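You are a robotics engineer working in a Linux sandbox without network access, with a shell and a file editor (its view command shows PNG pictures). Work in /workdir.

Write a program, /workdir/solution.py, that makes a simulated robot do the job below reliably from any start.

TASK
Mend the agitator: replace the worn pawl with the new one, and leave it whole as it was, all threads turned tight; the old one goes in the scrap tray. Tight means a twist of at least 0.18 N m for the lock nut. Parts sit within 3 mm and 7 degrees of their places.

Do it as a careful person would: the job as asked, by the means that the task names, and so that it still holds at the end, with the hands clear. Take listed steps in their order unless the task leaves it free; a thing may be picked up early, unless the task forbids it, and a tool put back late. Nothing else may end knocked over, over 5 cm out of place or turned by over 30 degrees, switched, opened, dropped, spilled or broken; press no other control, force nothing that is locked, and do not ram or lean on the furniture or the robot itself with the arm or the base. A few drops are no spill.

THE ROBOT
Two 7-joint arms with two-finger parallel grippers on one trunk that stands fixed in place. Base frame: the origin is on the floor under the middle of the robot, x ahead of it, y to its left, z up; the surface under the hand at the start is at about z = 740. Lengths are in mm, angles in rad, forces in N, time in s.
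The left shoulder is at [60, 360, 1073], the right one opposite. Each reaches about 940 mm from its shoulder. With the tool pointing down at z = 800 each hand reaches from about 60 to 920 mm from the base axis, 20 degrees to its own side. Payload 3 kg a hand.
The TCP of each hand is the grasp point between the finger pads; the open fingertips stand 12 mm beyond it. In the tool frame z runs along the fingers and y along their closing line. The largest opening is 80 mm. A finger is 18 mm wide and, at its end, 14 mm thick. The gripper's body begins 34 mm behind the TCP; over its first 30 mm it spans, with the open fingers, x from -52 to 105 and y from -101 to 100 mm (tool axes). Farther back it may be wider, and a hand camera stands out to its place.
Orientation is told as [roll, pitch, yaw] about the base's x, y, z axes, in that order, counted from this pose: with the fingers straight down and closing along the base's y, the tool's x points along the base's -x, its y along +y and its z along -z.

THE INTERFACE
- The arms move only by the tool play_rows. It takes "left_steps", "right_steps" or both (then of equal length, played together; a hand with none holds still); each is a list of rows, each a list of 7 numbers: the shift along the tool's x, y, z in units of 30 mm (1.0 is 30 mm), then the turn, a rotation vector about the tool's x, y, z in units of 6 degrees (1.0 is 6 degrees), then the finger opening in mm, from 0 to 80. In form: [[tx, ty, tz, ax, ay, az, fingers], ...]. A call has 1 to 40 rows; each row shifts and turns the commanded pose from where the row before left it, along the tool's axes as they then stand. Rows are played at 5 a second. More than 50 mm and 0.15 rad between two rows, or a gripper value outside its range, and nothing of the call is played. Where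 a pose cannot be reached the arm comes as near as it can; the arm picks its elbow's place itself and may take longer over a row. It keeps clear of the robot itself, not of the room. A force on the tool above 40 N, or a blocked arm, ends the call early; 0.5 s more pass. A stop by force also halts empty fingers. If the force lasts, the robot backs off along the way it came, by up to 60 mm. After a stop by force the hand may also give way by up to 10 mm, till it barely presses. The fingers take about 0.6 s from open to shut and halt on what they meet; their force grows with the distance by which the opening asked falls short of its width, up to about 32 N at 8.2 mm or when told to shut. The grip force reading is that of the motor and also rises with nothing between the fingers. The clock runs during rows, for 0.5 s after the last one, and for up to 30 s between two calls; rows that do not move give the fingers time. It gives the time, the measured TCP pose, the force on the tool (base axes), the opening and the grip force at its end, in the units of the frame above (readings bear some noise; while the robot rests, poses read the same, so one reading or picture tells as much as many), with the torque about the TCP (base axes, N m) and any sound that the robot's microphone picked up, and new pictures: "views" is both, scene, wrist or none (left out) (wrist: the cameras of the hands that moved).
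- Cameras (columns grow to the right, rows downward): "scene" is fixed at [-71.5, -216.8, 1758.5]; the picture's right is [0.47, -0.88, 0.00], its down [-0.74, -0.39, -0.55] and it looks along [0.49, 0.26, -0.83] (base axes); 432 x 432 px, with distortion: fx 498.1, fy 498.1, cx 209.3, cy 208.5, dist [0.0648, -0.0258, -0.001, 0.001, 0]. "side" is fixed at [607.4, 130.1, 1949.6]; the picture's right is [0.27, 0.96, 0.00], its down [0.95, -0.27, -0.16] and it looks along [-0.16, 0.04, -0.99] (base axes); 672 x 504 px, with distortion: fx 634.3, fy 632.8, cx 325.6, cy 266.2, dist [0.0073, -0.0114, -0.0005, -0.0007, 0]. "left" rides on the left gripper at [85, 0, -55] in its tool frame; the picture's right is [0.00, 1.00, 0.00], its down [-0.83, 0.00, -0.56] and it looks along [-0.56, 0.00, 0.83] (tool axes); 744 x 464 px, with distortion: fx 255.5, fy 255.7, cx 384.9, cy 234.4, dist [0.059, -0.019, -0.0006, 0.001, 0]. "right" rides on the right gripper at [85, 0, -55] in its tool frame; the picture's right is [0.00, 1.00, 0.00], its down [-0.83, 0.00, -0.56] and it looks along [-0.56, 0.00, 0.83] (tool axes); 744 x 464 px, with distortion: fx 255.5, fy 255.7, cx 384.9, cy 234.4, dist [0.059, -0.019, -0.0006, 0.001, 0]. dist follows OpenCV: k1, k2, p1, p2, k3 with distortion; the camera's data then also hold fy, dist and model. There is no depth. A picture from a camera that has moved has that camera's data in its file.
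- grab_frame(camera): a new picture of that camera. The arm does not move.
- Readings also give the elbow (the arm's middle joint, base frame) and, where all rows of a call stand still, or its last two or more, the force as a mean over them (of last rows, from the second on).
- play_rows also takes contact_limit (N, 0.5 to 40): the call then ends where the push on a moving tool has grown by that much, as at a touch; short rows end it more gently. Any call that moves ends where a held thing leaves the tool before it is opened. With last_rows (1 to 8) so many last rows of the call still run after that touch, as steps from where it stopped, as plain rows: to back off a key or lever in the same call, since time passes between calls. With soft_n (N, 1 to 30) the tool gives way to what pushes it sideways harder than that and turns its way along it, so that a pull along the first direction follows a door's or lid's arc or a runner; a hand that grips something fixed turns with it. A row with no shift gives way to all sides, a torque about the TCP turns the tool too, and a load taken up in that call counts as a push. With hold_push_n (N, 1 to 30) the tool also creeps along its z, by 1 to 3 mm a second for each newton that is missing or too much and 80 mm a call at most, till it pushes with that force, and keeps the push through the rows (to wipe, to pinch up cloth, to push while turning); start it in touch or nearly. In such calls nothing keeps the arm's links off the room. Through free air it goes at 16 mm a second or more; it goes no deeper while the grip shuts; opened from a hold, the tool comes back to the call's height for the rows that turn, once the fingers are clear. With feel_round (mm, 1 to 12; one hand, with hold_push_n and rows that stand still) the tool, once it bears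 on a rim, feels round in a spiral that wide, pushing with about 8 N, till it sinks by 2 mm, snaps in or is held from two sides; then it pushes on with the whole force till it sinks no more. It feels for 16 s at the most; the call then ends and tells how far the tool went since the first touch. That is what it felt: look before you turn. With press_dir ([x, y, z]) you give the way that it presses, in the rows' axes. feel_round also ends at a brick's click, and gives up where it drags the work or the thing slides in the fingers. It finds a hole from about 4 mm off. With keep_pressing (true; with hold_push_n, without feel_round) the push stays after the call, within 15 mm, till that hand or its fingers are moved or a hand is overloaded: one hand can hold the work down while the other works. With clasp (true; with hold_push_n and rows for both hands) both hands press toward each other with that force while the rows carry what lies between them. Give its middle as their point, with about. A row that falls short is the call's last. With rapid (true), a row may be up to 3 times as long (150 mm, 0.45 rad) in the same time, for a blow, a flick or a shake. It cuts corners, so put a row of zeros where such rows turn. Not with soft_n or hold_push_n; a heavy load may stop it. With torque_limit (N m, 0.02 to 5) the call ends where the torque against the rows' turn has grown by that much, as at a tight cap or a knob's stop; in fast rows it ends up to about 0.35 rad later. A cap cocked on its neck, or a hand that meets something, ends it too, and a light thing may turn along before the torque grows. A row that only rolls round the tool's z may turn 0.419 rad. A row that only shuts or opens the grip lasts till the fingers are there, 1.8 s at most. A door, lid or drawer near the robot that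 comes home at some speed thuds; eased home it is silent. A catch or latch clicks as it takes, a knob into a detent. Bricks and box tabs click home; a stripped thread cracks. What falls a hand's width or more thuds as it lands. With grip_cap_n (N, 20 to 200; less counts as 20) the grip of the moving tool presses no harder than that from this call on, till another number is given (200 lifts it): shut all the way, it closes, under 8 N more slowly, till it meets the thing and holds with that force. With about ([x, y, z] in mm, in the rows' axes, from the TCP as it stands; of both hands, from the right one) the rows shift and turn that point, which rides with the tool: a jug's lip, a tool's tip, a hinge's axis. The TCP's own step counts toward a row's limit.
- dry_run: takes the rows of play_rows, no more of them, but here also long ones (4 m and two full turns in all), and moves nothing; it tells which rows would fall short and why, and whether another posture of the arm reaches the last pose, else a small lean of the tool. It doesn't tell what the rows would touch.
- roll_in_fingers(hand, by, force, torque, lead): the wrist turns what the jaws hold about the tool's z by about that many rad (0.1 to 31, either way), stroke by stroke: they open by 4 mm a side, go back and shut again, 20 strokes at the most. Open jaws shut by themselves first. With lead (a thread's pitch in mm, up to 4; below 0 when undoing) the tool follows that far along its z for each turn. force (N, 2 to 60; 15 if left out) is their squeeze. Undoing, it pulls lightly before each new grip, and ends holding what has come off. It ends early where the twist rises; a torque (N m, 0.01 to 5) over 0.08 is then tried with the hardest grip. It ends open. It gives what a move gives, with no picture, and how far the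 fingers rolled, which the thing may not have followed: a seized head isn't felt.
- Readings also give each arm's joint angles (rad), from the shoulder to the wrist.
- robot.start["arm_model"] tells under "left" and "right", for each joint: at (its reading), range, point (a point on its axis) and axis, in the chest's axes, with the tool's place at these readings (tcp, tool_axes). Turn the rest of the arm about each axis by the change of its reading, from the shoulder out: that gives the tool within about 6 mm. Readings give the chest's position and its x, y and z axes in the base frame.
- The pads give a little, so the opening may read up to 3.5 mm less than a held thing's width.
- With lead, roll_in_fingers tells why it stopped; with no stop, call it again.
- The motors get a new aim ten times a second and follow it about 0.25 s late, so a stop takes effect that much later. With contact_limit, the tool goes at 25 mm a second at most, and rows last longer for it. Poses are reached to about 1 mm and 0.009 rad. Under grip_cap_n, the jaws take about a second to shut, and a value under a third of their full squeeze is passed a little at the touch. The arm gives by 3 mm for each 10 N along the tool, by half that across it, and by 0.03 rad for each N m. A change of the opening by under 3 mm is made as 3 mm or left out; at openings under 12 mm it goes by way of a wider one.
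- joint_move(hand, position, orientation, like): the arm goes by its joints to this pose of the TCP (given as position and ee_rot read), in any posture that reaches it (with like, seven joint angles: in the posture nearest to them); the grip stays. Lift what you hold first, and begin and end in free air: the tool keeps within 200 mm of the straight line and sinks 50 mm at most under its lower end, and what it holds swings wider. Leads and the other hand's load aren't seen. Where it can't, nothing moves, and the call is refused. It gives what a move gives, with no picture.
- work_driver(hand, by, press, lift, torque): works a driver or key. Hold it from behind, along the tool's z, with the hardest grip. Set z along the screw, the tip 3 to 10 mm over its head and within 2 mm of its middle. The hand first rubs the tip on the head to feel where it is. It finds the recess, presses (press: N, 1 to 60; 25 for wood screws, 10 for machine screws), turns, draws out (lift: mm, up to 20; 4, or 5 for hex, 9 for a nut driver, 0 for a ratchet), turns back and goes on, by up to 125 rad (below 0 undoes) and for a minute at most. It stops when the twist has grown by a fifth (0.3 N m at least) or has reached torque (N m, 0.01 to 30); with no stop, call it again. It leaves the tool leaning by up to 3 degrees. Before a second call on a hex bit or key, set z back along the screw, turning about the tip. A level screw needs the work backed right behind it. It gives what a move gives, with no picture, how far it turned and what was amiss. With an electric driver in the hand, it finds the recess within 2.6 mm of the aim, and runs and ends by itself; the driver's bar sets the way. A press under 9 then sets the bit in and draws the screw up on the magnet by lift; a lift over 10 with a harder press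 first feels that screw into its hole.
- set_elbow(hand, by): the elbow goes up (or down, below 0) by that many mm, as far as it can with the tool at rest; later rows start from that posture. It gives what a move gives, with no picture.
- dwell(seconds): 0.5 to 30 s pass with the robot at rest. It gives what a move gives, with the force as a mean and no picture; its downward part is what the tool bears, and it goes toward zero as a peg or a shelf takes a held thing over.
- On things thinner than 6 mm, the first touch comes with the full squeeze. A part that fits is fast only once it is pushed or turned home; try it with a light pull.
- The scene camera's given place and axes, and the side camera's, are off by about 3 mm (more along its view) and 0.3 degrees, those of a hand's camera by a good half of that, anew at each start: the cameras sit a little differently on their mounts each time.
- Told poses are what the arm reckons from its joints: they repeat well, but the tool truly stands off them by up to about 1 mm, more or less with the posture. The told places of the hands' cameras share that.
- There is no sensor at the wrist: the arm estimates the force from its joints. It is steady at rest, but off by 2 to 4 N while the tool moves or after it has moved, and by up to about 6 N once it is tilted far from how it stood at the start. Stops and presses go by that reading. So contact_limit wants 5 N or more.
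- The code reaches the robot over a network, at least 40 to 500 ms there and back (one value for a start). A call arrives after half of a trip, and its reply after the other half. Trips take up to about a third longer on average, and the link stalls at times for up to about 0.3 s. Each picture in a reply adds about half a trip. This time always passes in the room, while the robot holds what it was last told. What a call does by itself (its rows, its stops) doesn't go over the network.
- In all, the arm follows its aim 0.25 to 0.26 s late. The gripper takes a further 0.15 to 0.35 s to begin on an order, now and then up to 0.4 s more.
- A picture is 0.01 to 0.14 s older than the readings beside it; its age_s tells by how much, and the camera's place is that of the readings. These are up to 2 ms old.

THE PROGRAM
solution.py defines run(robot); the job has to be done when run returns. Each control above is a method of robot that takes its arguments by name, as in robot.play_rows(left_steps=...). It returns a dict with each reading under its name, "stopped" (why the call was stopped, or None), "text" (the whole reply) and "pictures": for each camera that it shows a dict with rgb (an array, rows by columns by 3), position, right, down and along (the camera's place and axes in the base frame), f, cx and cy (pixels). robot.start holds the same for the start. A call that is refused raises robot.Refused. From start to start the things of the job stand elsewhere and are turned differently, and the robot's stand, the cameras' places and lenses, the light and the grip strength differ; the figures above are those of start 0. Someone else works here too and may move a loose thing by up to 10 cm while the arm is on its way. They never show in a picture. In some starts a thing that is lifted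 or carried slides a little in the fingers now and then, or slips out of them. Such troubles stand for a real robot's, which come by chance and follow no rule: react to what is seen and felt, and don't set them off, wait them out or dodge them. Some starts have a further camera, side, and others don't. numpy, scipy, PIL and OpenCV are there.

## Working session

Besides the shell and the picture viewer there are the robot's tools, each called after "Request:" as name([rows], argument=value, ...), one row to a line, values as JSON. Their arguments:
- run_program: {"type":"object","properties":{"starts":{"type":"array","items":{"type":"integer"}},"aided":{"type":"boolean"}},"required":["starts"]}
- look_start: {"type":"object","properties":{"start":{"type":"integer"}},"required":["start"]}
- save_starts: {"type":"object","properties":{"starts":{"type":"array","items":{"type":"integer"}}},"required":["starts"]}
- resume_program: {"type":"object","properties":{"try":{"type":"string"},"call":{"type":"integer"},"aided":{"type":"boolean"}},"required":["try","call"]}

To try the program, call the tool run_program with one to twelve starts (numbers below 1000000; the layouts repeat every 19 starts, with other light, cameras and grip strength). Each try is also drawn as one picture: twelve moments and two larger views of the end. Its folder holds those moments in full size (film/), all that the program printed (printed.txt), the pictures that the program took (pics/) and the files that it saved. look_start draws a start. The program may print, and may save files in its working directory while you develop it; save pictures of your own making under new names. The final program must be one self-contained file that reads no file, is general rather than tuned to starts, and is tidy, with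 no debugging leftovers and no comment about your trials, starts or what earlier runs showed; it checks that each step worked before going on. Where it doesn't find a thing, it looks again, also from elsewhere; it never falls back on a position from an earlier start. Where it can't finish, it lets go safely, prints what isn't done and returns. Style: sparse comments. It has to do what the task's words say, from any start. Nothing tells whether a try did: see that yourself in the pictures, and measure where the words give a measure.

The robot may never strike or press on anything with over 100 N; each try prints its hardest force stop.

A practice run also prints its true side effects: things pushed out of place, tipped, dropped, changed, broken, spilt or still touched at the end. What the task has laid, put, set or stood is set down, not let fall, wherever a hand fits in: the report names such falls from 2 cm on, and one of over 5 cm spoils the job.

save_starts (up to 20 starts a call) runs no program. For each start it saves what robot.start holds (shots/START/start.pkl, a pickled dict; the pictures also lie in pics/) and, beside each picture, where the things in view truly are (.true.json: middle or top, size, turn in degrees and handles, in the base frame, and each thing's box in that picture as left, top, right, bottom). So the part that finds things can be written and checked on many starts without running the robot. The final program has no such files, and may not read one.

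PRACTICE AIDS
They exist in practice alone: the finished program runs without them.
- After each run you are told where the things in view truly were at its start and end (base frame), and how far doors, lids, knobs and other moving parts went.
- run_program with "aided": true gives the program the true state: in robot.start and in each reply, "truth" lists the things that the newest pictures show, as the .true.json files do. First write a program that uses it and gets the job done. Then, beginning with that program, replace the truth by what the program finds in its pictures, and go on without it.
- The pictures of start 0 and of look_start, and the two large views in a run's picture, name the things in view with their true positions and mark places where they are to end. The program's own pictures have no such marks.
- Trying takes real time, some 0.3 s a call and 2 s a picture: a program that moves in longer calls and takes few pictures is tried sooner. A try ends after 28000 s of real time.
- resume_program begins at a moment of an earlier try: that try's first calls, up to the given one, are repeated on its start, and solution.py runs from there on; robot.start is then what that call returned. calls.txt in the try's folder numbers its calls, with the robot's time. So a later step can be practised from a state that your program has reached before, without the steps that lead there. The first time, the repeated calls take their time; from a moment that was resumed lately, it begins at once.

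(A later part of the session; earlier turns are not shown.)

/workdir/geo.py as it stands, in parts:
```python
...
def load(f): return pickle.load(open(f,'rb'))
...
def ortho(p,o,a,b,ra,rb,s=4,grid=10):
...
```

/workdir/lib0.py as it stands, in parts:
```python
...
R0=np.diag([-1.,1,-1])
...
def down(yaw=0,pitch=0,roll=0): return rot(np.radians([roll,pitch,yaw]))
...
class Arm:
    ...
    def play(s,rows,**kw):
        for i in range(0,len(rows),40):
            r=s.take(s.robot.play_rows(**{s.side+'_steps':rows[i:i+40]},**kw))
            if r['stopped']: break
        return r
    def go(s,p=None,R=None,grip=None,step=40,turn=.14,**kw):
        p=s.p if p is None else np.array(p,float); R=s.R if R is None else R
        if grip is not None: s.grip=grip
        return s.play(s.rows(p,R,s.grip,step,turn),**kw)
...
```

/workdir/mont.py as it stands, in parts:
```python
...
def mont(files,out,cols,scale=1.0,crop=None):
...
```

View /workdir/v/a.png

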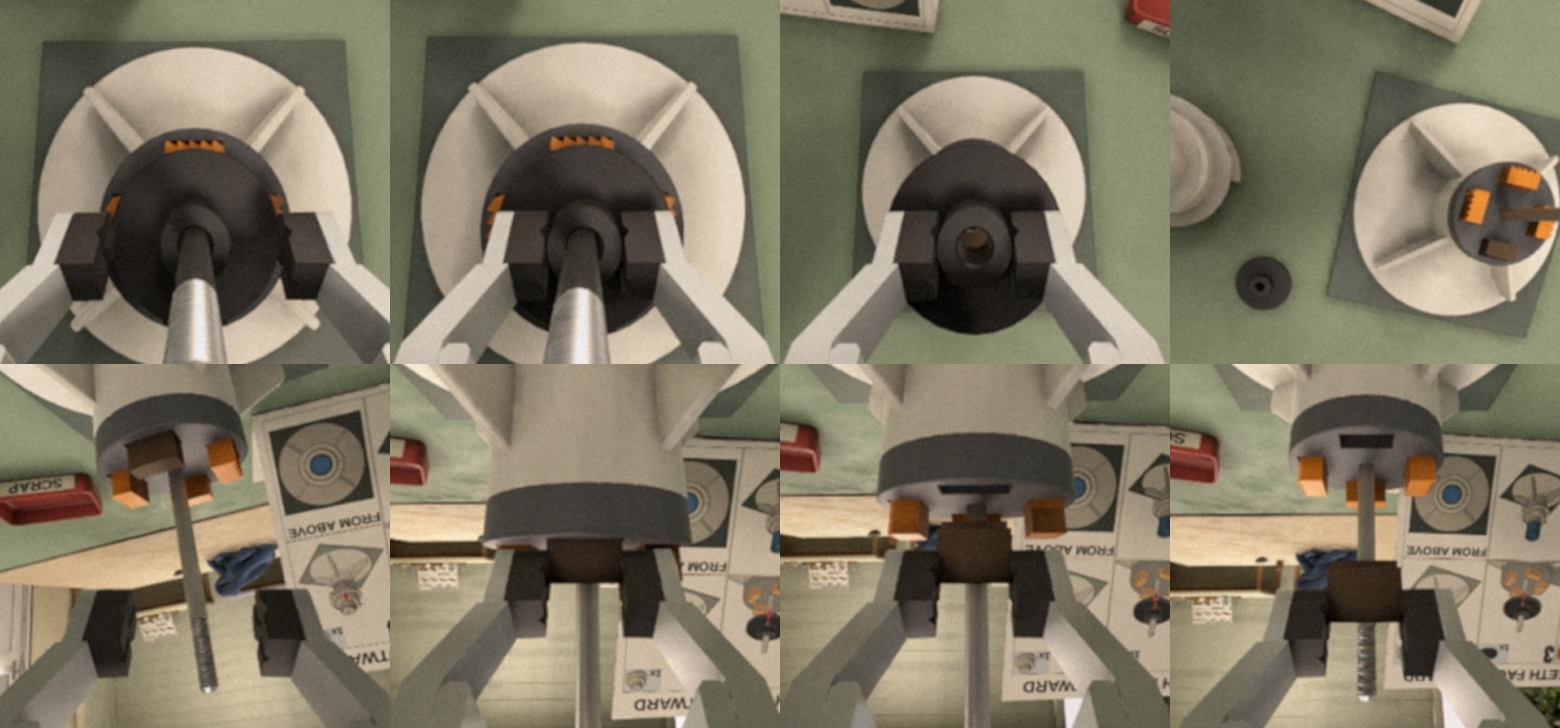

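```bash
cd /workdir; python3 -c "
from geo import *; from mont import *
R='runs/009_start0/'
P=lambda n:load(R+n+'.pkl')['pic']
mont([ortho(P('f15'),(460,110,856),(0,1,0),(1,0,0),(-40,40),(-40,40),6),ortho(P('f8'),(460,110,867),(0,1,0),(1,0,0),(-40,40),(-40,40),6),ortho(P('f4'),(460,110,867),(0,1,0),(1,0,0),(-40,40),(-40,40),6),
ortho(P('f13'),(427,110,856),(0,1,0),(0,0,-1),(-40,40),(-40,40),6),ortho(P('f12'),(427,110,856),(0,1,0),(0,0,-1),(-40,40),(-40,40),6),ortho(P('f5'),(460,110,987),(0,1,0),(1,0,0),(-40,40),(-40,40),6)],'v/a.png',3)"
```

```text
(no output)
```

View /workdir/v/a.png

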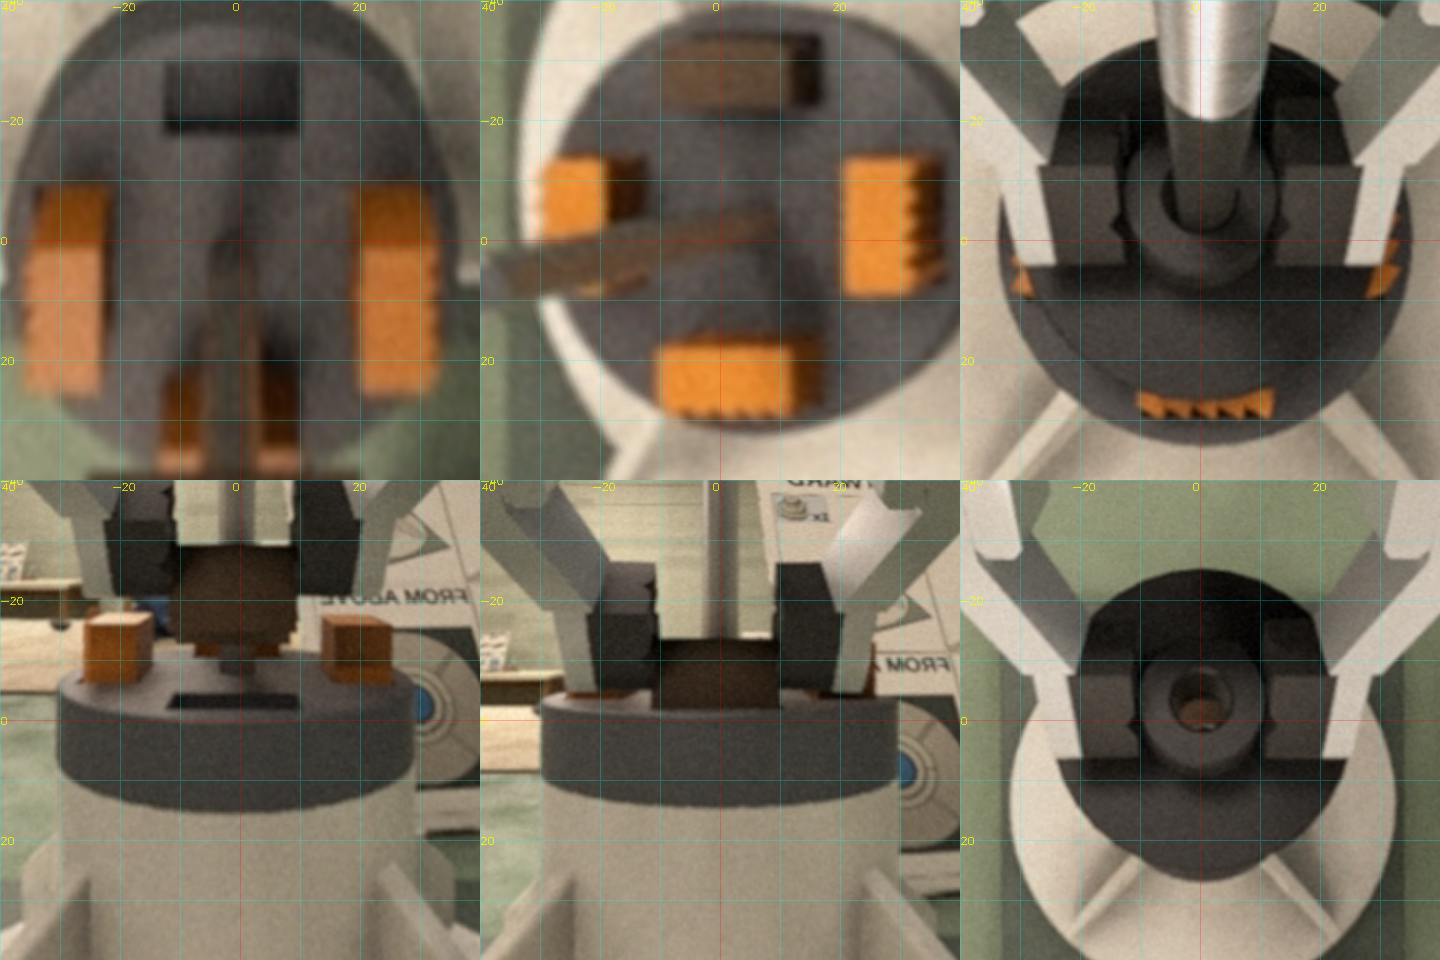

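Request:
save_starts(starts=[19,20,21,22,23,24,25,26,27,28,29,30,31,32,33,34,35,36,37,38])

```text
shots/19: start.pkl, pics/000_scene.true.json, pics/000_right.true.json, pics/000_left.true.json, pics/000_side.true.json
shots/20: start.pkl, pics/000_scene.true.json, pics/000_right.true.json, pics/000_left.true.json, pics/000_side.true.json
shots/21: start.pkl, pics/000_scene.true.json, pics/000_right.true.json, pics/000_left.true.json, pics/000_side.true.json
shots/22: start.pkl, pics/000_scene.true.json, pics/000_right.true.json, pics/000_left.true.json, pics/000_side.true.json
shots/23: start.pkl, pics/000_scene.true.json, pics/000_right.true.json, pics/000_left.true.json, pics/000_side.true.json
shots/24: start.pkl, pics/000_scene.true.json, pics/000_right.true.json, pics/000_left.true.json, pics/000_side.true.json
shots/25: start.pkl, pics/000_scene.true.json, pics/000_right.true.json, pics/000_left.true.json, pics/000_side.true.json
shots/26: start.pkl, pics/000_scene.true.json, pics/000_right.true.json, pics/000_left.true.json, pics/000_side.true.json
shots/27: start.pkl, pics/000_scene.true.json, pics/000_right.true.json, pics/000_left.true.json, pics/000_side.true.json
shots/28: start.pkl, pics/000_scene.true.json, pics/000_right.true.json, pics/000_left.true.json, pics/000_side.true.json
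shots/29: start.pkl, pics/000_scene.true.json, pics/000_right.true.json, pics/000_left.true.json, pics/000_side.true.json
shots/30: start.pkl, pics/000_scene.true.json, pics/000_right.true.json, pics/000_left.true.json, pics/000_side.true.json
shots/31: start.pkl, pics/000_scene.true.json, pics/000_right.true.json, pics/000_left.true.json, pics/000_side.true.json
shots/32: start.pkl, pics/000_scene.true.json, pics/000_right.true.json, pics/000_left.true.json, pics/000_side.true.json
shots/33: start.pkl, pics/000_scene.true.json, pics/000_right.true.json, pics/000_left.true.json, pics/000_side.true.json
shots/34: start.pkl, pics/000_scene.true.json, pics/000_right.true.json, pics/000_left.true.json, pics/000_side.true.json
shots/35: start.pkl, pics/000_scene.true.json, pics/000_right.true.json, pics/000_left.true.json, pics/000_side.true.json
shots/36: start.pkl, pics/000_scene.true.json, pics/000_right.true.json, pics/000_left.true.json, pics/000_side.true.json
shots/37: start.pkl, pics/000_scene.true.json, pics/000_right.true.json, pics/000_left.true.json, pics/000_side.true.json
shots/38: start.pkl, pics/000_scene.true.json, pics/000_right.true.json, pics/000_left.true.json, pics/000_side.true.json
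```

```bash
cd /workdir; python3 - <<'E'
import json,pickle,numpy as np
from geo import *; from mont import *
for s in list(range(19,24))+[38]:
    T={}
    for c in ['scene','left','right','side']:
        try: j=json.load(open(f'/workdir/shots/{s}/pics/000_{c}.true.json'))
        except: continue
        for t in j['things']: T[t['name']]=(t.get('centre',t.get('top'))[:2],t['yaw'])
    print(s,T)
print(load('runs/007_start3/e0.pkl')['truth'])
ims=[]
for s,A in ((5,(610,210)),(7,(660,310)),(10,(760,110)),(20,(660,160))):
    p=load(f'shots/{s}/start.pkl')['pictures']['left']
    ims.append(ortho(p,(*A,740),(0,-1,0),(-1,0,0),(-800,700),(-600,400),.5,100))
mont(ims,'v/a.png',2)
E
cat > body.py <<'E'
def run(robot):
    L=Arm(robot,'left')
    L.go((460,110,1050),down()); p0=L.p.copy(); c=np.zeros(3)
    def step(d,tag=''):
        nonlocal c
        d=np.array(d,float); c=c+d
        L.play([[*(L.R.T@d/30),0,0,0,80]]); print(tag,c,L.p-p0,L.p-p0-c,np.degrees(Rot.from_matrix(L.R@R0.T).as_rotvec()),L.force,file=LOG)
    for i in range(10): step((.3,0,0))
    for i in range(10): step((-.3,0,0))
    for i in range(8): step((0,.3,0))
    for i in range(8): step((0,0,-3))
    for i in range(4): step((0,0,10))
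    for i in range(4):
        L.play([[*(L.R.T@np.array(d)/30),0,0,0,80] for d in [(2,2,2),(-3.5,-3.5,-3.5),(2.5,2.5,2.5),(-1.5,-1.5,-1.5),(.5,.5,.5)]]); step((0,0,0),'dither')
    LOG.flush()
E
cat lib0.py body.py > solution.py
```

```text
19 {'new pawl': ([352.0, -161.0], -77.0), 'agitator auger': ([460.0, 110.0], -90.0), 'softener cap': ([460.0, 110.0], -90.0), 'scrap tray': ([649.0, -118.0], -112.0)}
20 {'new pawl': ([565.0, -59.0], 7.0), 'agitator auger': ([660.0, 160.0], -90.0), 'softener cap': ([660.0, 160.0], -90.0), 'scrap tray': ([861.0, -110.0], -67.0), 'agitator base': ([660.0, 160.0], -90.0)}
21 {'new pawl': ([460.0, 172.0], -27.0), 'agitator auger': ([660.0, 260.0], -90.0), 'softener cap': ([660.0, 260.0], -90.0), 'scrap tray': ([684.0, 23.0], -17.0)}
22 {'new pawl': ([575.0, 0.0], 112.0), 'agitator auger': ([560.0, 160.0], -90.0), 'softener cap': ([560.0, 160.0], -90.0), 'scrap tray': ([503.0, -96.0], -84.0)}
23 {'new pawl': ([427.0, -99.0], 122.0), 'agitator auger': ([610.0, 210.0], -90.0), 'softener cap': ([610.0, 210.0], -90.0), 'scrap tray': ([677.0, -43.0], 119.0)}
38 {'new pawl': ([351.0, -161.0], -77.0), 'agitator auger': ([460.0, 110.0], -90.0), 'softener cap': ([460.0, 110.0], -90.0), 'scrap tray': ([649.0, -119.0], -112.0), 'leaflet': ([741.0, 348.0], -98.0), 'agitator base': ([460.0, 110.0], -90.0)}
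[]
```

Request:
run_program(starts=[0], aided=true)

```text
start 0: the program ran to its end; ended at 42 s after 49 calls; force stops 0; side effects: none; picture: runs/011_start0/film.png
truly, at the start (base frame, mm): new pawl middle [352.0, -161.0, 748.0], turned -77.0 degrees; agitator auger middle [460.0, 110.0, 883.0], turned -90.0 degrees; softener cap middle [460.0, 110.0, 952.0], turned -90.0 degrees; scrap tray top [649.0, -118.0, 744.0], turned -112.0 degrees; scrap tray middle [649.0, -118.0, 754.0], turned -112.0 degrees
truly, at the end (base frame, mm): new pawl middle [352.0, -161.0, 748.0], turned -77.0 degrees; agitator auger middle [460.0, 110.0, 883.0], turned -90.0 degrees; softener cap middle [460.0, 110.0, 952.0], turned -90.0 degrees; scrap tray top [649.0, -118.0, 744.0], turned -112.0 degrees; agitator base middle [460.0, 110.0, 847.0], turned -90.0 degrees; scrap tray middle [649.0, -118.0, 754.0], turned -112.0 degrees; leaflet middle [740.0, 348.0, 873.0], turned -98.0 degrees
```

```bash
cd /workdir; cat runs/010_start0/truth.txt | tr -s ' '
```

```text
cat: runs/010_start0/truth.txt: No such file or directory
```

View /workdir/v/a.png

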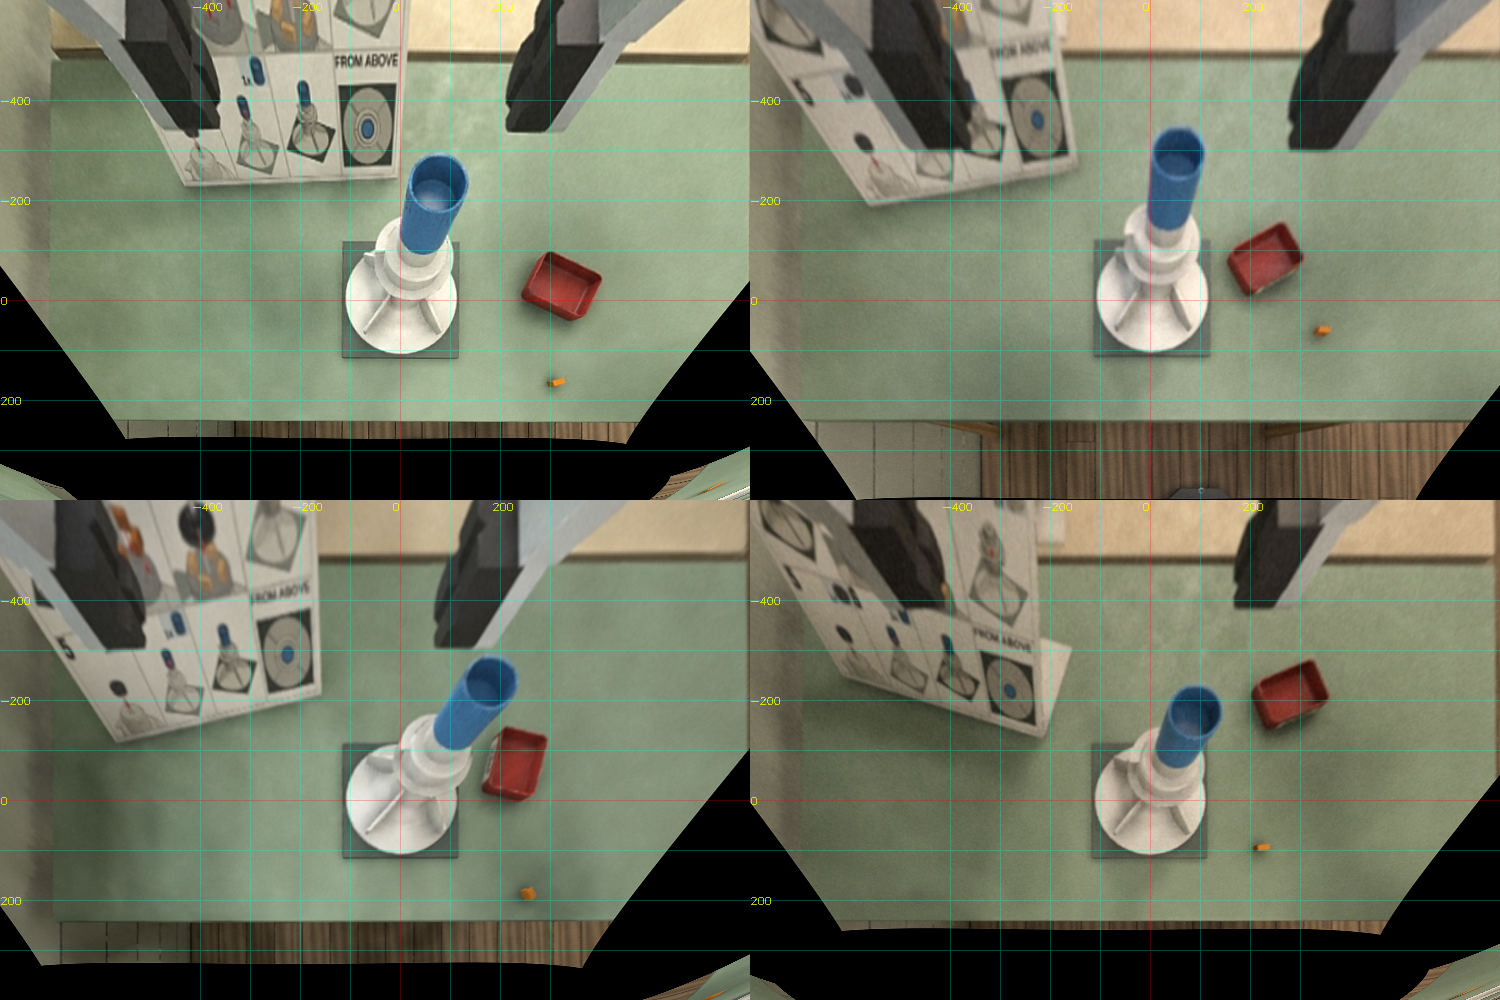

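```bash
cd /workdir; cat runs/011_start0/truth.txt | tr -s ' ' | cut -d']' -f1,3,4,5
```

```text
 [0.3 0. 0. ] [0.8 0.7 0.2] [0. 0. 0.] [-1.2 -0.5 1. 
 [0.6 0. 0. ] [0.5 0.6 0.2] [0. 0. 0.] [-1.1 -0.5 1. 
 [0.9 0. 0. ] [0.2 0.6 0.2] [0. 0. 0.] [-1.1 -0.5 1. 
 [1.2 0. 0. ] [-0.1 0.6 0.2] [0. 0. 0.] [-1.1 -0.5 0.9
 [1.5 0. 0. ] [0.9 0.2 0.1] [0. 0. 0.] [-1.2 -0.8 1.1
 [1.8 0. 0. ] [0.5 0.2 0.1] [0. 0. 0.] [-1.2 -0.8 1.2
 [2.1 0. 0. ] [0.2 0.2 0.1] [0. 0. 0.] [-1.2 -0.8 1.1
 [2.4 0. 0. ] [0.9 0.9 0.2] [0. 0. 0.] [-1.1 -0.9 0.9
 [2.7 0. 0. ] [0.6 0.8 0.1] [0. 0. 0.] [-1.1 -0.9 0.9
 [3. 0. 0.] [0.3 0.8 0.1] [0. 0. 0.] [-1.1 -0.9 0.9
 [2.7 0. 0. ] [0.6 0.8 0.1] [0. 0. 0.] [-1.1 -0.9 0.9
 [2.4 0. 0. ] [0.9 0.8 0.1] [0. 0. 0.] [-1.1 -0.9 0.9
 [2.1 0. 0. ] [0.5 0.1 0.1] [0. 0. 0.] [-1.2 -0.5 0.4
 [1.8 0. 0. ] [0.8 0.2 0.1] [0. 0. 0.] [-1.2 -0.4 0.5
 [1.5 0. 0. ] [1.1 0.2 0.1] [0. 0. 0.] [-1.2 -0.4 0.5
 [1.2 0. 0. ] [1.4 0.1 0.1] [0. 0. 0.] [-1.2 -0.5 0.5
 [0.9 0. 0. ] [ 0.8 0.6 -0.2] [0. 0. 0.] [-1.3 -0.7 -0.2
 [0.6 0. 0. ] [ 1.2 0.7 -0.2] [0. 0. 0.] [-1.5 -0.5 0. 
 [0.3 0. 0. ] [0.6 0.2 0. ] [0. 0. 0.] [-1.1 -0.7 -0.1
 [-0. 0. 0.] [0.9 0.3 0. ] [0. 0. 0.] [-1.1 -0.8 -0.1
 [-0. 0.3 0. ] [ 0.9 -0. 0. ] [0. 0. 0.] [-1.1 -0.8 -0.2
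 [-0. 0.6 0. ] [0.2 0.6 0. ] [0. 0. 0.] [-0.8 -1.1 0.5
 [-0. 0.9 0. ] [0.2 0.3 0. ] [0. 0. 0.] [-0.8 -1.1 0.4
 [-0. 1.2 0. ] [ 0.2 -0.1 0. ] [0. 0. 0.] [-0.8 -1.1 0.4
 [-0. 1.5 0. ] [ 0.8 1. -0.2] [0. 0. 0.] [-1. -1.5 -0.2
 [-0. 1.8 0. ] [ 0.8 0.6 -0.2] [0. 0. 0.] [-0.9 -1.6 -0.2
 [-0. 2.1 0. ] [ 0.8 0.3 -0.2] [0. 0. 0.] [-1. -1.5 -0.2
 [-0. 2.4 0. ] [ 0.8 -0. -0.2] [0. 0. 0.] [-1. -1.5 -0.2
 [-0. 2.4 -3. ] [0.8 0.1 0.5] [0. 0. 0.] [-1.4 -1.3 0.4
 [-0. 2.4 -6. ] [ 0.8 0.3 -0.2] [ 0. -0.11 0. ] [-1.4 0.3 0.7
 [-0. 2.4 -9. ] [0.7 0.4 0.2] [0. 0. 0.] [-1.4 0.2 1.2
 [ -0. 2.4 -12. ] [0.5 0.5 0. ] [0. 0. 0.] [-1. 0.4 0.9
 [ -0. 2.4 -15. ] [ 0.7 0.4 -0.2] [0. 0. 0.] [-0.6 0.2 1.1
 [ -0. 2.4 -18. ] [1. 0.3 0.3] [0. 0. 0.] [-0.7 -0.2 1. 
 [ -0. 2.4 -21. ] [0.9 0.5 0.2] [0. 0. 0.] [-0.7 -0.5 0.2
 [ -0. 2.4 -24. ] [0.8 0.3 0.4] [0. 0. 0.] [-1.3 -0.1 -0.3
 [ -0. 2.4 -14. ] [0.8 0.6 0.1] [0. 0. 0.] [-0.8 0.3 0.3
 [-0. 2.4 -4. ] [0.7 0.9 0.3] [0. 0. 0.] [ 0.1 -0.1 0.1
 [-0. 2.4 6. ] [0.8 0.8 0.1] [ 0. -0.11 0. ] [0.2 0.1 0.5
 [-0. 2.4 16. ] [0.6 0.8 0.5] [ 0. -0.11 0. ] [0.8 1.4 0.1
dither [-0. 2.4 16. ] [0.3 0.3 0.1] [0. 0. 0.] [-1.3 0.9 0.8
dither [-0. 2.4 16. ] [0.5 0.3 0.4] [0. 0. 0.] [-1. 0.2 1. 
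dither [-0. 2.4 16. ] [0.4 0.7 0.2] [0. 0. 0.] [-0.3 0.2 0. 
dither [-0. 2.4 16. ] [0.4 0.2 0. ] [0. 0. 0.] [-0.5 0.9 0.3
```

```bash
cd /workdir; tail -9 runs/009_start0/calls.txt | head -4; cat > body.py <<'E'
def run(robot):
    L=Arm(robot,'left'); L.grip=10
    C=L.R.copy(); P=np.array([430.8,110,871.3])
    c=L.p.copy()
    def go(p,step=10,**kw):
        nonlocal c
        p=np.array(p,float); d=p-c; n=max(1,int(np.ceil(np.linalg.norm(d)/step)))
        r=L.play([[*(C.T@d/n/30),0,0,0,10]]*n,**kw)
        c=c+d*np.clip((L.p-c)@d/(d@d),0,1) if r['stopped'] else p
        return r
    for d in [(0,0),(0,1),(0,2),(0,3),(0,-1),(0,-2),(0,-3),(1,0),(2,0),(3,0),(-1,0),(-2,0),(-3,0),(0,0)]:
        go(P+[*d,10]); a=L.p-P; f0=L.force
        r=go(P+[*d,-3],step=1,contact_limit=6); t=robot.grab_frame(camera='left')['truth']
        w=[(x['centre'],x['yaw'],x['tilt']) for x in t if x['name']=='worn pawl']
        print(d,a[:2],'->',L.p-P,L.force-f0,w)
        go(P+[*d,10],step=4)
E
cat lib0.py body.py > solution.py
```

```text
138 336.9 s grab_frame
139 339.2 s play_rows
140 339.2 s grab_frame
141 340.2 s play_rows
```

Request:
resume_program(try="009_start0", call=140, aided=true)

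```text
start 0: the program ran to its end; ended at 401 s after 56 calls; force stops 0; side effects: ag pawl worn is still touched; picture: runs/012_start0/film.png
truly, at the start (base frame, mm): new pawl middle [352.0, -161.0, 748.0], turned -77.0 degrees; agitator auger middle [460.0, 110.0, 883.0], turned -90.0 degrees; softener cap middle [460.0, 110.0, 952.0], turned -90.0 degrees; scrap tray top [649.0, -118.0, 744.0], turned -112.0 degrees; scrap tray middle [649.0, -118.0, 754.0], turned -112.0 degrees
truly, at the end (base frame, mm): new pawl middle [352.0, -161.0, 748.0], turned -77.0 degrees; ratchet pawl middle [460.0, 84.0, 858.0], turned -90.0 degrees; ratchet pawl middle [486.0, 110.0, 858.0], turned 0.0 degrees; ratchet pawl middle [460.0, 136.0, 858.0], turned 90.0 degrees; pawl retainer middle [343.0, 292.0, 750.0], turned -91.0 degrees; agitator auger middle [440.0, 389.0, 786.0], turned -90.0 degrees; lock nut middle [390.0, 510.0, 748.0], turned -92.0 degrees; softener cap middle [480.0, 510.0, 770.0], turned -90.0 degrees; worn pawl middle [432.0, 109.0, 868.0], turned 180.0 degrees; scrap tray top [649.0, -118.0, 744.0], turned -112.0 degrees; agitator base middle [460.0, 110.0, 847.0], turned -90.0 degrees; scrap tray middle [649.0, -118.0, 754.0], turned -112.0 degrees; leaflet middle [740.0, 348.0, 873.0], turned -98.0 degrees
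(0, 0) [0.2 0.1] -> [ 0.   0.1 -0.3] [0.7 1.5 0.2] [([434.0, 110.0, 858.0], 180.0, 0)]
(0, 1) [0.2 0.2] -> [ 0.1  0.8 -0.2] [0.  0.5 0.8] [([434.0, 110.0, 858.0], 180.0, 0)]
(0, 2) [-0.2  1.6] -> [-0.7  1.  -0.1] [-0.1  0.   0.3] [([433.0, 111.0, 859.0], 180.0, 0)]
(0, 3) [-1.   2.1] -> [-0.4  2.6  4.9] [-1.8 -0.1  1.3] [([433.0, 112.0, 863.0], 180.0, 0)]
(0, -1) [-0.5 -1.4] -> [-1.1 -0.4  3.3] [1.1 0.4 1.6] [([433.0, 109.0, 862.0], 180.0, 0)]
(0, -2) [-1.  -2.5] -> [-0.8 -2.3  4.8] [0.  0.3 0.6] [([433.0, 107.0, 864.0], 180.0, 0)]
(0, -3) [-0.6 -3.1] -> [-0.7 -2.6  5. ] [-0.5 -0.5  1.7] [([433.0, 107.0, 864.0], 180.0, 0)]
(1, 0) [-0.5 -0.3] -> [-0.6  0.2 -0.1] [-0.1  0.1 -0.3] [([433.0, 110.0, 858.0], 180.0, 0)]
(2, 0) [ 0.5 -0.8] -> [ 0.1  0.2 -0.2] [0.4 1.  0.7] [([434.0, 110.0, 858.0], 180.0, 0)]
(3, 0) [ 1.5 -0.3] -> [0.5 0.2 2.8] [-1.3  0.5  0.9] [([434.0, 110.0, 861.0], 180.0, 0)]
(-1, 0) [-2.9 -0.5] -> [-3.  -0.1  4.6] [-0.4 -0.9  1. ] [([431.0, 109.0, 863.0], 180.0, 0)]
(-2, 0) [-3.9 -0.8] -> [-4.   0.1  5.1] [-0.4  1.9 -0.2] [([430.0, 110.0, 863.0], 180.0, 0)]
(-3, 0) [-5.  -0.6] -> [-5.2 -0.2  4.8] [-0.2  0.2  0.2] [([429.0, 109.0, 863.0], 180.0, 0)]
(0, 0) [-2.4 -0.3] -> [-2.3 -0.4  4.7] [-0.2  0.   0.9] [([432.0, 109.0, 863.0], 180.0, 0)]
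```

```bash
cd /workdir; mkdir -p src; cat > src/a_head.py <<'E'
"""Replace the worn pawl of a washing machine agitator.

Cap, lock nut, auger and retainer are taken off and parked, the pawls are swapped and
the stack is built up again. Lengths are in mm, positions in the base frame.
"""
import cv2
import numpy as np
from scipy import ndimage
from scipy.optimize import least_squares
from scipy.spatial.transform import Rotation

UP = np.array([0.0, 0.0, 1.0])
TOOL_DOWN = np.diag([-1.0, 1.0, -1.0])
CAMERA = np.array([85.0, 0.0, -55.0])
TABLE = 740.0


class Failed(Exception):
    """A step could not be done."""


def turn(axis, degrees):
    return Rotation.from_euler(axis, degrees, degrees=True).as_matrix()


def hand_pose(yaw=0.0, lean=0.0):
    """Tool axes; a positive lean lifts the camera's side, a negative one lowers it."""
    return turn("z", yaw) @ turn("y", lean) @ TOOL_DOWN


def yaw_of(axes):
    return float(np.degrees(np.arctan2(-axes[0, 1], axes[1, 1])))


def wrap(degrees, period=360.0):
    return (degrees + period / 2) % period - period / 2


def at(point, z):
    return np.array([point[0], point[1], z], float)


def norm(vector):
    return float(np.linalg.norm(vector))


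def angle_between(a, b):
    return float(np.degrees(Rotation.from_matrix(a.T @ b).magnitude()))


E
cat > src/b_arm.py <<'E'
class Kinematics:
    """The arm's chain, used to choose postures and to judge reach."""

    def __init__(self, start, side):
        model = start["arm_model"][side]
        chest = np.array(start["chest axes"], float).T
        origin = np.array(start["chest position"], float)
        self.zero = np.array(model["at"], float)
        self.low, self.high = np.array(model["range"], float).T
        self.points = np.array(model["point"], float) @ chest.T + origin
        self.axes = np.array(model["axis"], float) @ chest.T
        self.axes /= np.linalg.norm(self.axes, axis=1)[:, None]
        self.tcp = chest @ model["tcp"] + origin
        self.tool = chest @ np.array(model["tool_axes"], float).T
        self.shoulder = self.points[0]

    def forward(self, q):
        turns = Rotation.from_rotvec(self.axes * (q - self.zero)[:, None]).as_matrix()
        rot, shift = np.eye(3), np.zeros(3)
        points, axes = np.empty((7, 3)), np.empty((7, 3))
        for i in range(7):
            points[i], axes[i] = rot @ self.points[i] + shift, rot @ self.axes[i]
            shift = shift + rot @ (self.points[i] - turns[i] @ self.points[i])
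            rot = rot @ turns[i]
        return rot @ self.tcp + shift, rot @ self.tool, points, axes

    def descend(self, q, position, axes):
        for _ in range(60):
            tcp, tool, points, joint_axes = self.forward(q)
            error = np.r_[(position - tcp) / 400, Rotation.from_matrix(axes @ tool.T).as_rotvec()]
            if norm(error) < 1e-3:
                return q
            jacobian = np.c_[np.cross(joint_axes, tcp - points) / 400, joint_axes].T
            step = jacobian.T @ np.linalg.solve(jacobian @ jacobian.T + 2e-3 * np.eye(6), error)
            q = np.clip(q + step / max(1.0, np.abs(step).max() / 0.4), self.low, self.high)
        return None

    def ease(self, q):
        """How far a posture is from joint limits and from the stretched arm, in rad."""
        return float(min((q - self.low).min(), (self.high - q).min(), q[3] - 0.47))

    def solve(self, position, axes):
        """An elbow-up posture for the pose and its ease; (None, -1) if there is none."""
        best, best_score = None, -np.inf
        reach = position - self.shoulder
        bearing = np.arctan2(reach[1], reach[0])
        swing = np.sign(self.axes[0, 2])
        roll = swing * (bearing - np.radians(yaw_of(axes)))
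        roll = (roll - self.low[6] + 0.25) % (2 * np.pi) + self.low[6] - 0.25
        for spread in (0.0, -0.5, 0.5):
            seed = [swing * bearing - spread, 0.3, spread, 1.9, 0.0, 0.9, roll]
            q = self.descend(np.clip(seed, self.low, self.high), position, axes)
            if q is not None:
                score = min(self.ease(q), 0.4) - 0.1 * abs(q[2]) - 0.05 * abs(q[4])
                if score > best_score:
                    best, best_score = q, score
        return (None, -1.0) if best is None else (best, self.ease(best))


class Arm:
    """Moves one hand in the base frame and keeps track of its commanded pose."""

    def __init__(self, robot, side):
        self.robot, self.side = robot, side
        self.chain = Kinematics(robot.start, side)
        self.camera_shift = np.zeros(3)
        self.read(robot.start)
        self.resync()
        self.opening = 80.0

    def read(self, reply):
        self.reply = reply
        self.position = np.array(reply[f"{self.side}_position"], float)
        self.axes = Rotation.from_euler("xyz", reply[f"{self.side}_ee_rot"]).as_matrix() @ TOOL_DOWN
        self.width = reply[f"{self.side}_gripper_width"]
        self.force = np.array(reply[f"{self.side}_force"], float)
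        self.moment = np.array(reply[f"{self.side}_moment"], float)
        self.joints = np.array(reply[f"{self.side}_joint angles"], float)
        return reply

    def resync(self):
        self.aim, self.aim_axes = self.position.copy(), self.axes.copy()

    def play(self, rows, **options):
        rows = [[float(value) for value in row] for row in rows]
        return self.read(self.robot.play_rows(**{f"{self.side}_steps": rows}, **options))

    def move(self, position, axes=None, step=30.0, spin=7.0, **options):
        """Go in a straight line; True if the move ran to its end."""
        position = np.array(position, float)
        axes = self.aim_axes if axes is None else axes
        start, start_axes = self.aim, self.aim_axes
        shift = position - start
        twist = Rotation.from_matrix(start_axes.T @ axes).as_rotvec()
        count = int(np.ceil(max(1.0, norm(shift) / step, np.degrees(norm(twist)) / spin)))
        rows = []
        for i in range(count):
            frame = start_axes @ Rotation.from_rotvec(twist * i / count).as_matrix()
            rows.append([*frame.T @ shift / count / 30, *np.degrees(twist) / count / 6, self.opening])
        for first in range(0, count, 40):
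            if self.play(rows[first:first + 40], **options)["stopped"]:
                self.resync()
                return False
        if norm(self.position - position) > 3 or angle_between(self.axes, axes) > 2:
            self.resync()
            return False
        # The aim is not reported, so its estimate is drawn toward the readings.
        drift = Rotation.from_matrix(axes.T @ self.axes).as_rotvec()
        self.aim = position + 0.5 * (self.position - position)
        self.aim_axes = axes @ Rotation.from_rotvec(0.5 * drift).as_matrix()
        return True

    def go(self, position, axes=None, **options):
        """A move through free air, which has to arrive."""
        axes = self.aim_axes if axes is None else axes
        if self.move(position, axes, **options):
            return
        if self.reply["stopped"] or not self.move(position, axes, **options):
            raise Failed(f"the {self.side} hand could not reach {np.round(position)}")

    def settle(self, position, axes=None, within=0.45):
        """Arrive precisely; the arm ignores steps under a millimetre, so it retries from above."""
        axes = self.aim_axes if axes is None else axes
        self.go(position, axes)
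        for _ in range(4):
            if norm((self.position - position)[:2]) <= within and angle_between(self.axes, axes) < 0.5:
                return
            self.go(position + 3 * UP, axes)
            self.go(position, axes)

    def swing(self, position, axes):
        """Go by the joints, into a good posture for the pose."""
        posture, _ = self.chain.solve(position, axes)
        if posture is None:
            raise Failed(f"the {self.side} arm has no posture for {np.round(position)}")
        angles = Rotation.from_matrix(axes @ TOOL_DOWN).as_euler("xyz")
        self.read(self.robot.joint_move(hand=self.side, position=[float(v) for v in position],
                                        orientation=[float(v) for v in angles],
                                        like=[float(v) for v in posture]))
        self.resync()
        self.go(position, axes)

    def fingers(self, opening):
        self.opening = float(np.clip(opening, 0, 80))
        self.play([[0, 0, 0, 0, 0, 0, self.opening]] * 2)

    def press_down(self, newtons, rows=5, feel=None):
        """Push straight down with a held force, feeling round in a spiral if asked."""
        options = {"feel_round": feel} if feel else {}
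        self.play([[0, 0, 0, 0, 0, 0, self.opening]] * rows, hold_push_n=newtons,
                  press_dir=[float(v) for v in self.aim_axes.T @ -UP], **options)
        self.resync()

    def heard(self, sound):
        return any(line.startswith("heard") and sound in line for line in self.reply["text"].splitlines())


E
cat > dbg0.py <<'E'
np.set_printoptions(suppress=True,precision=2)
def extra(r): return ' | '.join(l for l in r['text'].split('\n') if l and not l.startswith(('left_','right_','chest','t:','left joints','right joints','head pan')))
def truth(robot,name,cam='left'):
    return [(x['centre'],x['yaw'],x['tilt']) for x in robot.grab_frame(camera=cam)['truth'] if x['name']==name]
E
cat > body.py <<'E'
def run(robot):
    import pickle
    robot.start['arm_model']=ARM
    L=Arm(robot,'left'); L.opening=10
    C=L.axes.copy(); P=np.array([430.5,110.2,871.3])
    for d,yaw,mode in [((1.3,0),0,'push'),((0,1.6),0,'push'),((-1.3,-1.3),0,'push'),((1.5,1.5),0,'feel'),((-2.5,0),0,'feel'),((0,-3),0,'feel'),((2.5,-2),0,'feel'),((-2.5,2.5),0,'feel'),((0,0),4,'feel'),((1,-1),-4,'feel')]:
        L.settle(P+[*d,9],turn('z',yaw)@C); a=L.position-P
        L.move(P+[*d,-3],step=1,contact_limit=6); b=L.position-P
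        t=L.reply['t']
        L.press_down(12,10 if mode=='push' else 5,feel=4 if mode=='feel' else None)
        print(mode,d,yaw,a[:2],b,'->',L.position-P,L.force,round(L.reply['t']-t,1),truth(robot,'worn pawl'),extra(L.reply)[:230])
        L.go(at(L.position,P[2]+10),step=4)
E
python3 -c "
import pickle;print('ARM=',pickle.load(open('shots/0/start.pkl','rb'))['arm_model'])" > arm0.py
cat src/a_head.py src/b_arm.py dbg0.py arm0.py body.py > solution.py
```

```text
(no output)
```

Request:
resume_program(try="009_start0", call=140, aided=true)

```text
start 0: the program ran to its end; ended at 443 s after 65 calls; force stops 0; side effects: ag pawl worn is still touched; picture: runs/013_start0/film.png
truly, at the start (base frame, mm): new pawl middle [352.0, -161.0, 748.0], turned -77.0 degrees; agitator auger middle [460.0, 110.0, 883.0], turned -90.0 degrees; softener cap middle [460.0, 110.0, 952.0], turned -90.0 degrees; scrap tray top [649.0, -118.0, 744.0], turned -112.0 degrees; scrap tray middle [649.0, -118.0, 754.0], turned -112.0 degrees
truly, at the end (base frame, mm): new pawl middle [352.0, -161.0, 748.0], turned -77.0 degrees; ratchet pawl middle [460.0, 84.0, 858.0], turned -90.0 degrees; ratchet pawl middle [486.0, 110.0, 858.0], turned 0.0 degrees; ratchet pawl middle [460.0, 136.0, 858.0], turned 90.0 degrees; pawl retainer middle [343.0, 292.0, 750.0], turned -91.0 degrees; agitator auger middle [440.0, 389.0, 786.0], turned -90.0 degrees; lock nut middle [390.0, 510.0, 748.0], turned -92.0 degrees; softener cap middle [480.0, 510.0, 770.0], turned -90.0 degrees; worn pawl middle [434.0, 110.0, 869.0], turned 178.0 degrees; scrap tray top [649.0, -118.0, 744.0], turned -112.0 degrees; agitator base middle [460.0, 110.0, 847.0], turned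 -90.0 degrees; scrap tray middle [649.0, -118.0, 754.0], turned -112.0 degrees; leaflet middle [740.0, 348.0, 873.0], turned -98.0 degrees
.8 -0.1 -0.3] -> [ 0.8 -0.2 -0.3] [-3.  -0.2 12.4] 2.6 [([435.0, 110.0, 858.0], 180.0, 0)] 
push (0, 1.6) 0 [-0.2  1.2] [0.4 0.9 0.1] -> [0.5 0.8 0.1] [-1.3  0.8 15.4] 2.5 [([434.0, 111.0, 858.0], 180.0, 0)] 
push (-1.3, -1.3) 0 [-1.1 -1.5] [-1.7 -1.4  4.9] -> [-1.6 -1.5  4.9] [-1.2  1.6 11.2] 2.6 [([432.0, 108.0, 863.0], 180.0, 0)] 
feel (1.5, 1.5) 0 [1.5 1.3] [1.3 1.3 3.9] -> [ 0.6 -0.2  0.1] [-1.   0.6  0.9] 7.2 [([434.0, 110.0, 859.0], -179.0, 1)] the left tool went since the first touch: [-0.3, -1.4, -3.1] | stopped in row 5 (left hand): it sank and bears again, or is held from two sides; the commanded pose is now the measured one
feel (-2.5, 0) 0 [-2.2  0. ] [-2.7 -0.3  4.7] -> [-0.2  0.6 -0.2] [-0.6 -0.1  1.9] 3.4 [([433.0, 110.0, 859.0], -180.0, 0)] the left tool went since the first touch: [2.1, 1.0, -5.0] | stopped in row 5 (left hand): it sank and bears again, or is held from two sides; the commanded pose is now the measured one
feel (0, -3) 0 [-0.3 -3.1] [ 0.3 -2.4  4.7] -> [-0.4  0.7 -0.2] [-1.1 -0.6  1.8] 4.8 [([433.0, 111.0, 859.0], 180.0, 0)] the left tool went since the first touch: [-0.7, 3.3, -5.0] | stopped in row 5 (left hand): it sank and bears again, or is held from two sides; the commanded pose is now the measured one
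feel (2.5, -2) 0 [ 2.8 -1.8] [ 2.1 -1.7  4.7] -> [ 0.7  0.8 -0.4] [-0.3 -0.1  1.9] 4.5 [([434.0, 111.0, 859.0], 180.0, 0)] the left tool went since the first touch: [-1.6, 2.7, -5.0] | stopped in row 5 (left hand): it sank and bears again, or is held from two sides; the commanded pose is now the measured one
feel (-2.5, 2.5) 0 [-2.3  2.3] [-2.7  2.2  4.6] -> [ 0.6  0.8 -0.2] [-0.9  0.1  0.7] 7.9 [([434.0, 111.0, 859.0], 179.0, 1)] the left tool went since the first touch: [3.3, -1.3, -4.9] | stopped in row 5 (left hand): it sank and bears again, or is held from two sides; the commanded pose is now the measured one
feel (0, 0) 4 [ 0.2 -0.3] [ 0.3 -0.1  2.7] -> [ 1.   0.1 -0.1] [-1.6  0.8  1. ] 9.4 [([435.0, 110.0, 859.0], -180.0, 0)] the left tool went since the first touch: [0.6, 0.1, -3.1] | stopped in row 5 (left hand): it sank and bears again, or is held from two sides; the commanded pose is now the measured one
feel (1, -1) -4 [ 1.4 -1.2] [ 1.5 -1.   4.7] -> [ 0.2  0.6 -0.4] [ 0.7 -0.2  1.2] 4.5 [([434.0, 110.0, 858.0], 178.0, 0)] the left tool went since the first touch: [-1.4, 1.7, -5.1] | stopped in row 5 (left hand): it sank and bears again, or is held from two sides; the commanded pose is now the measured one
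```

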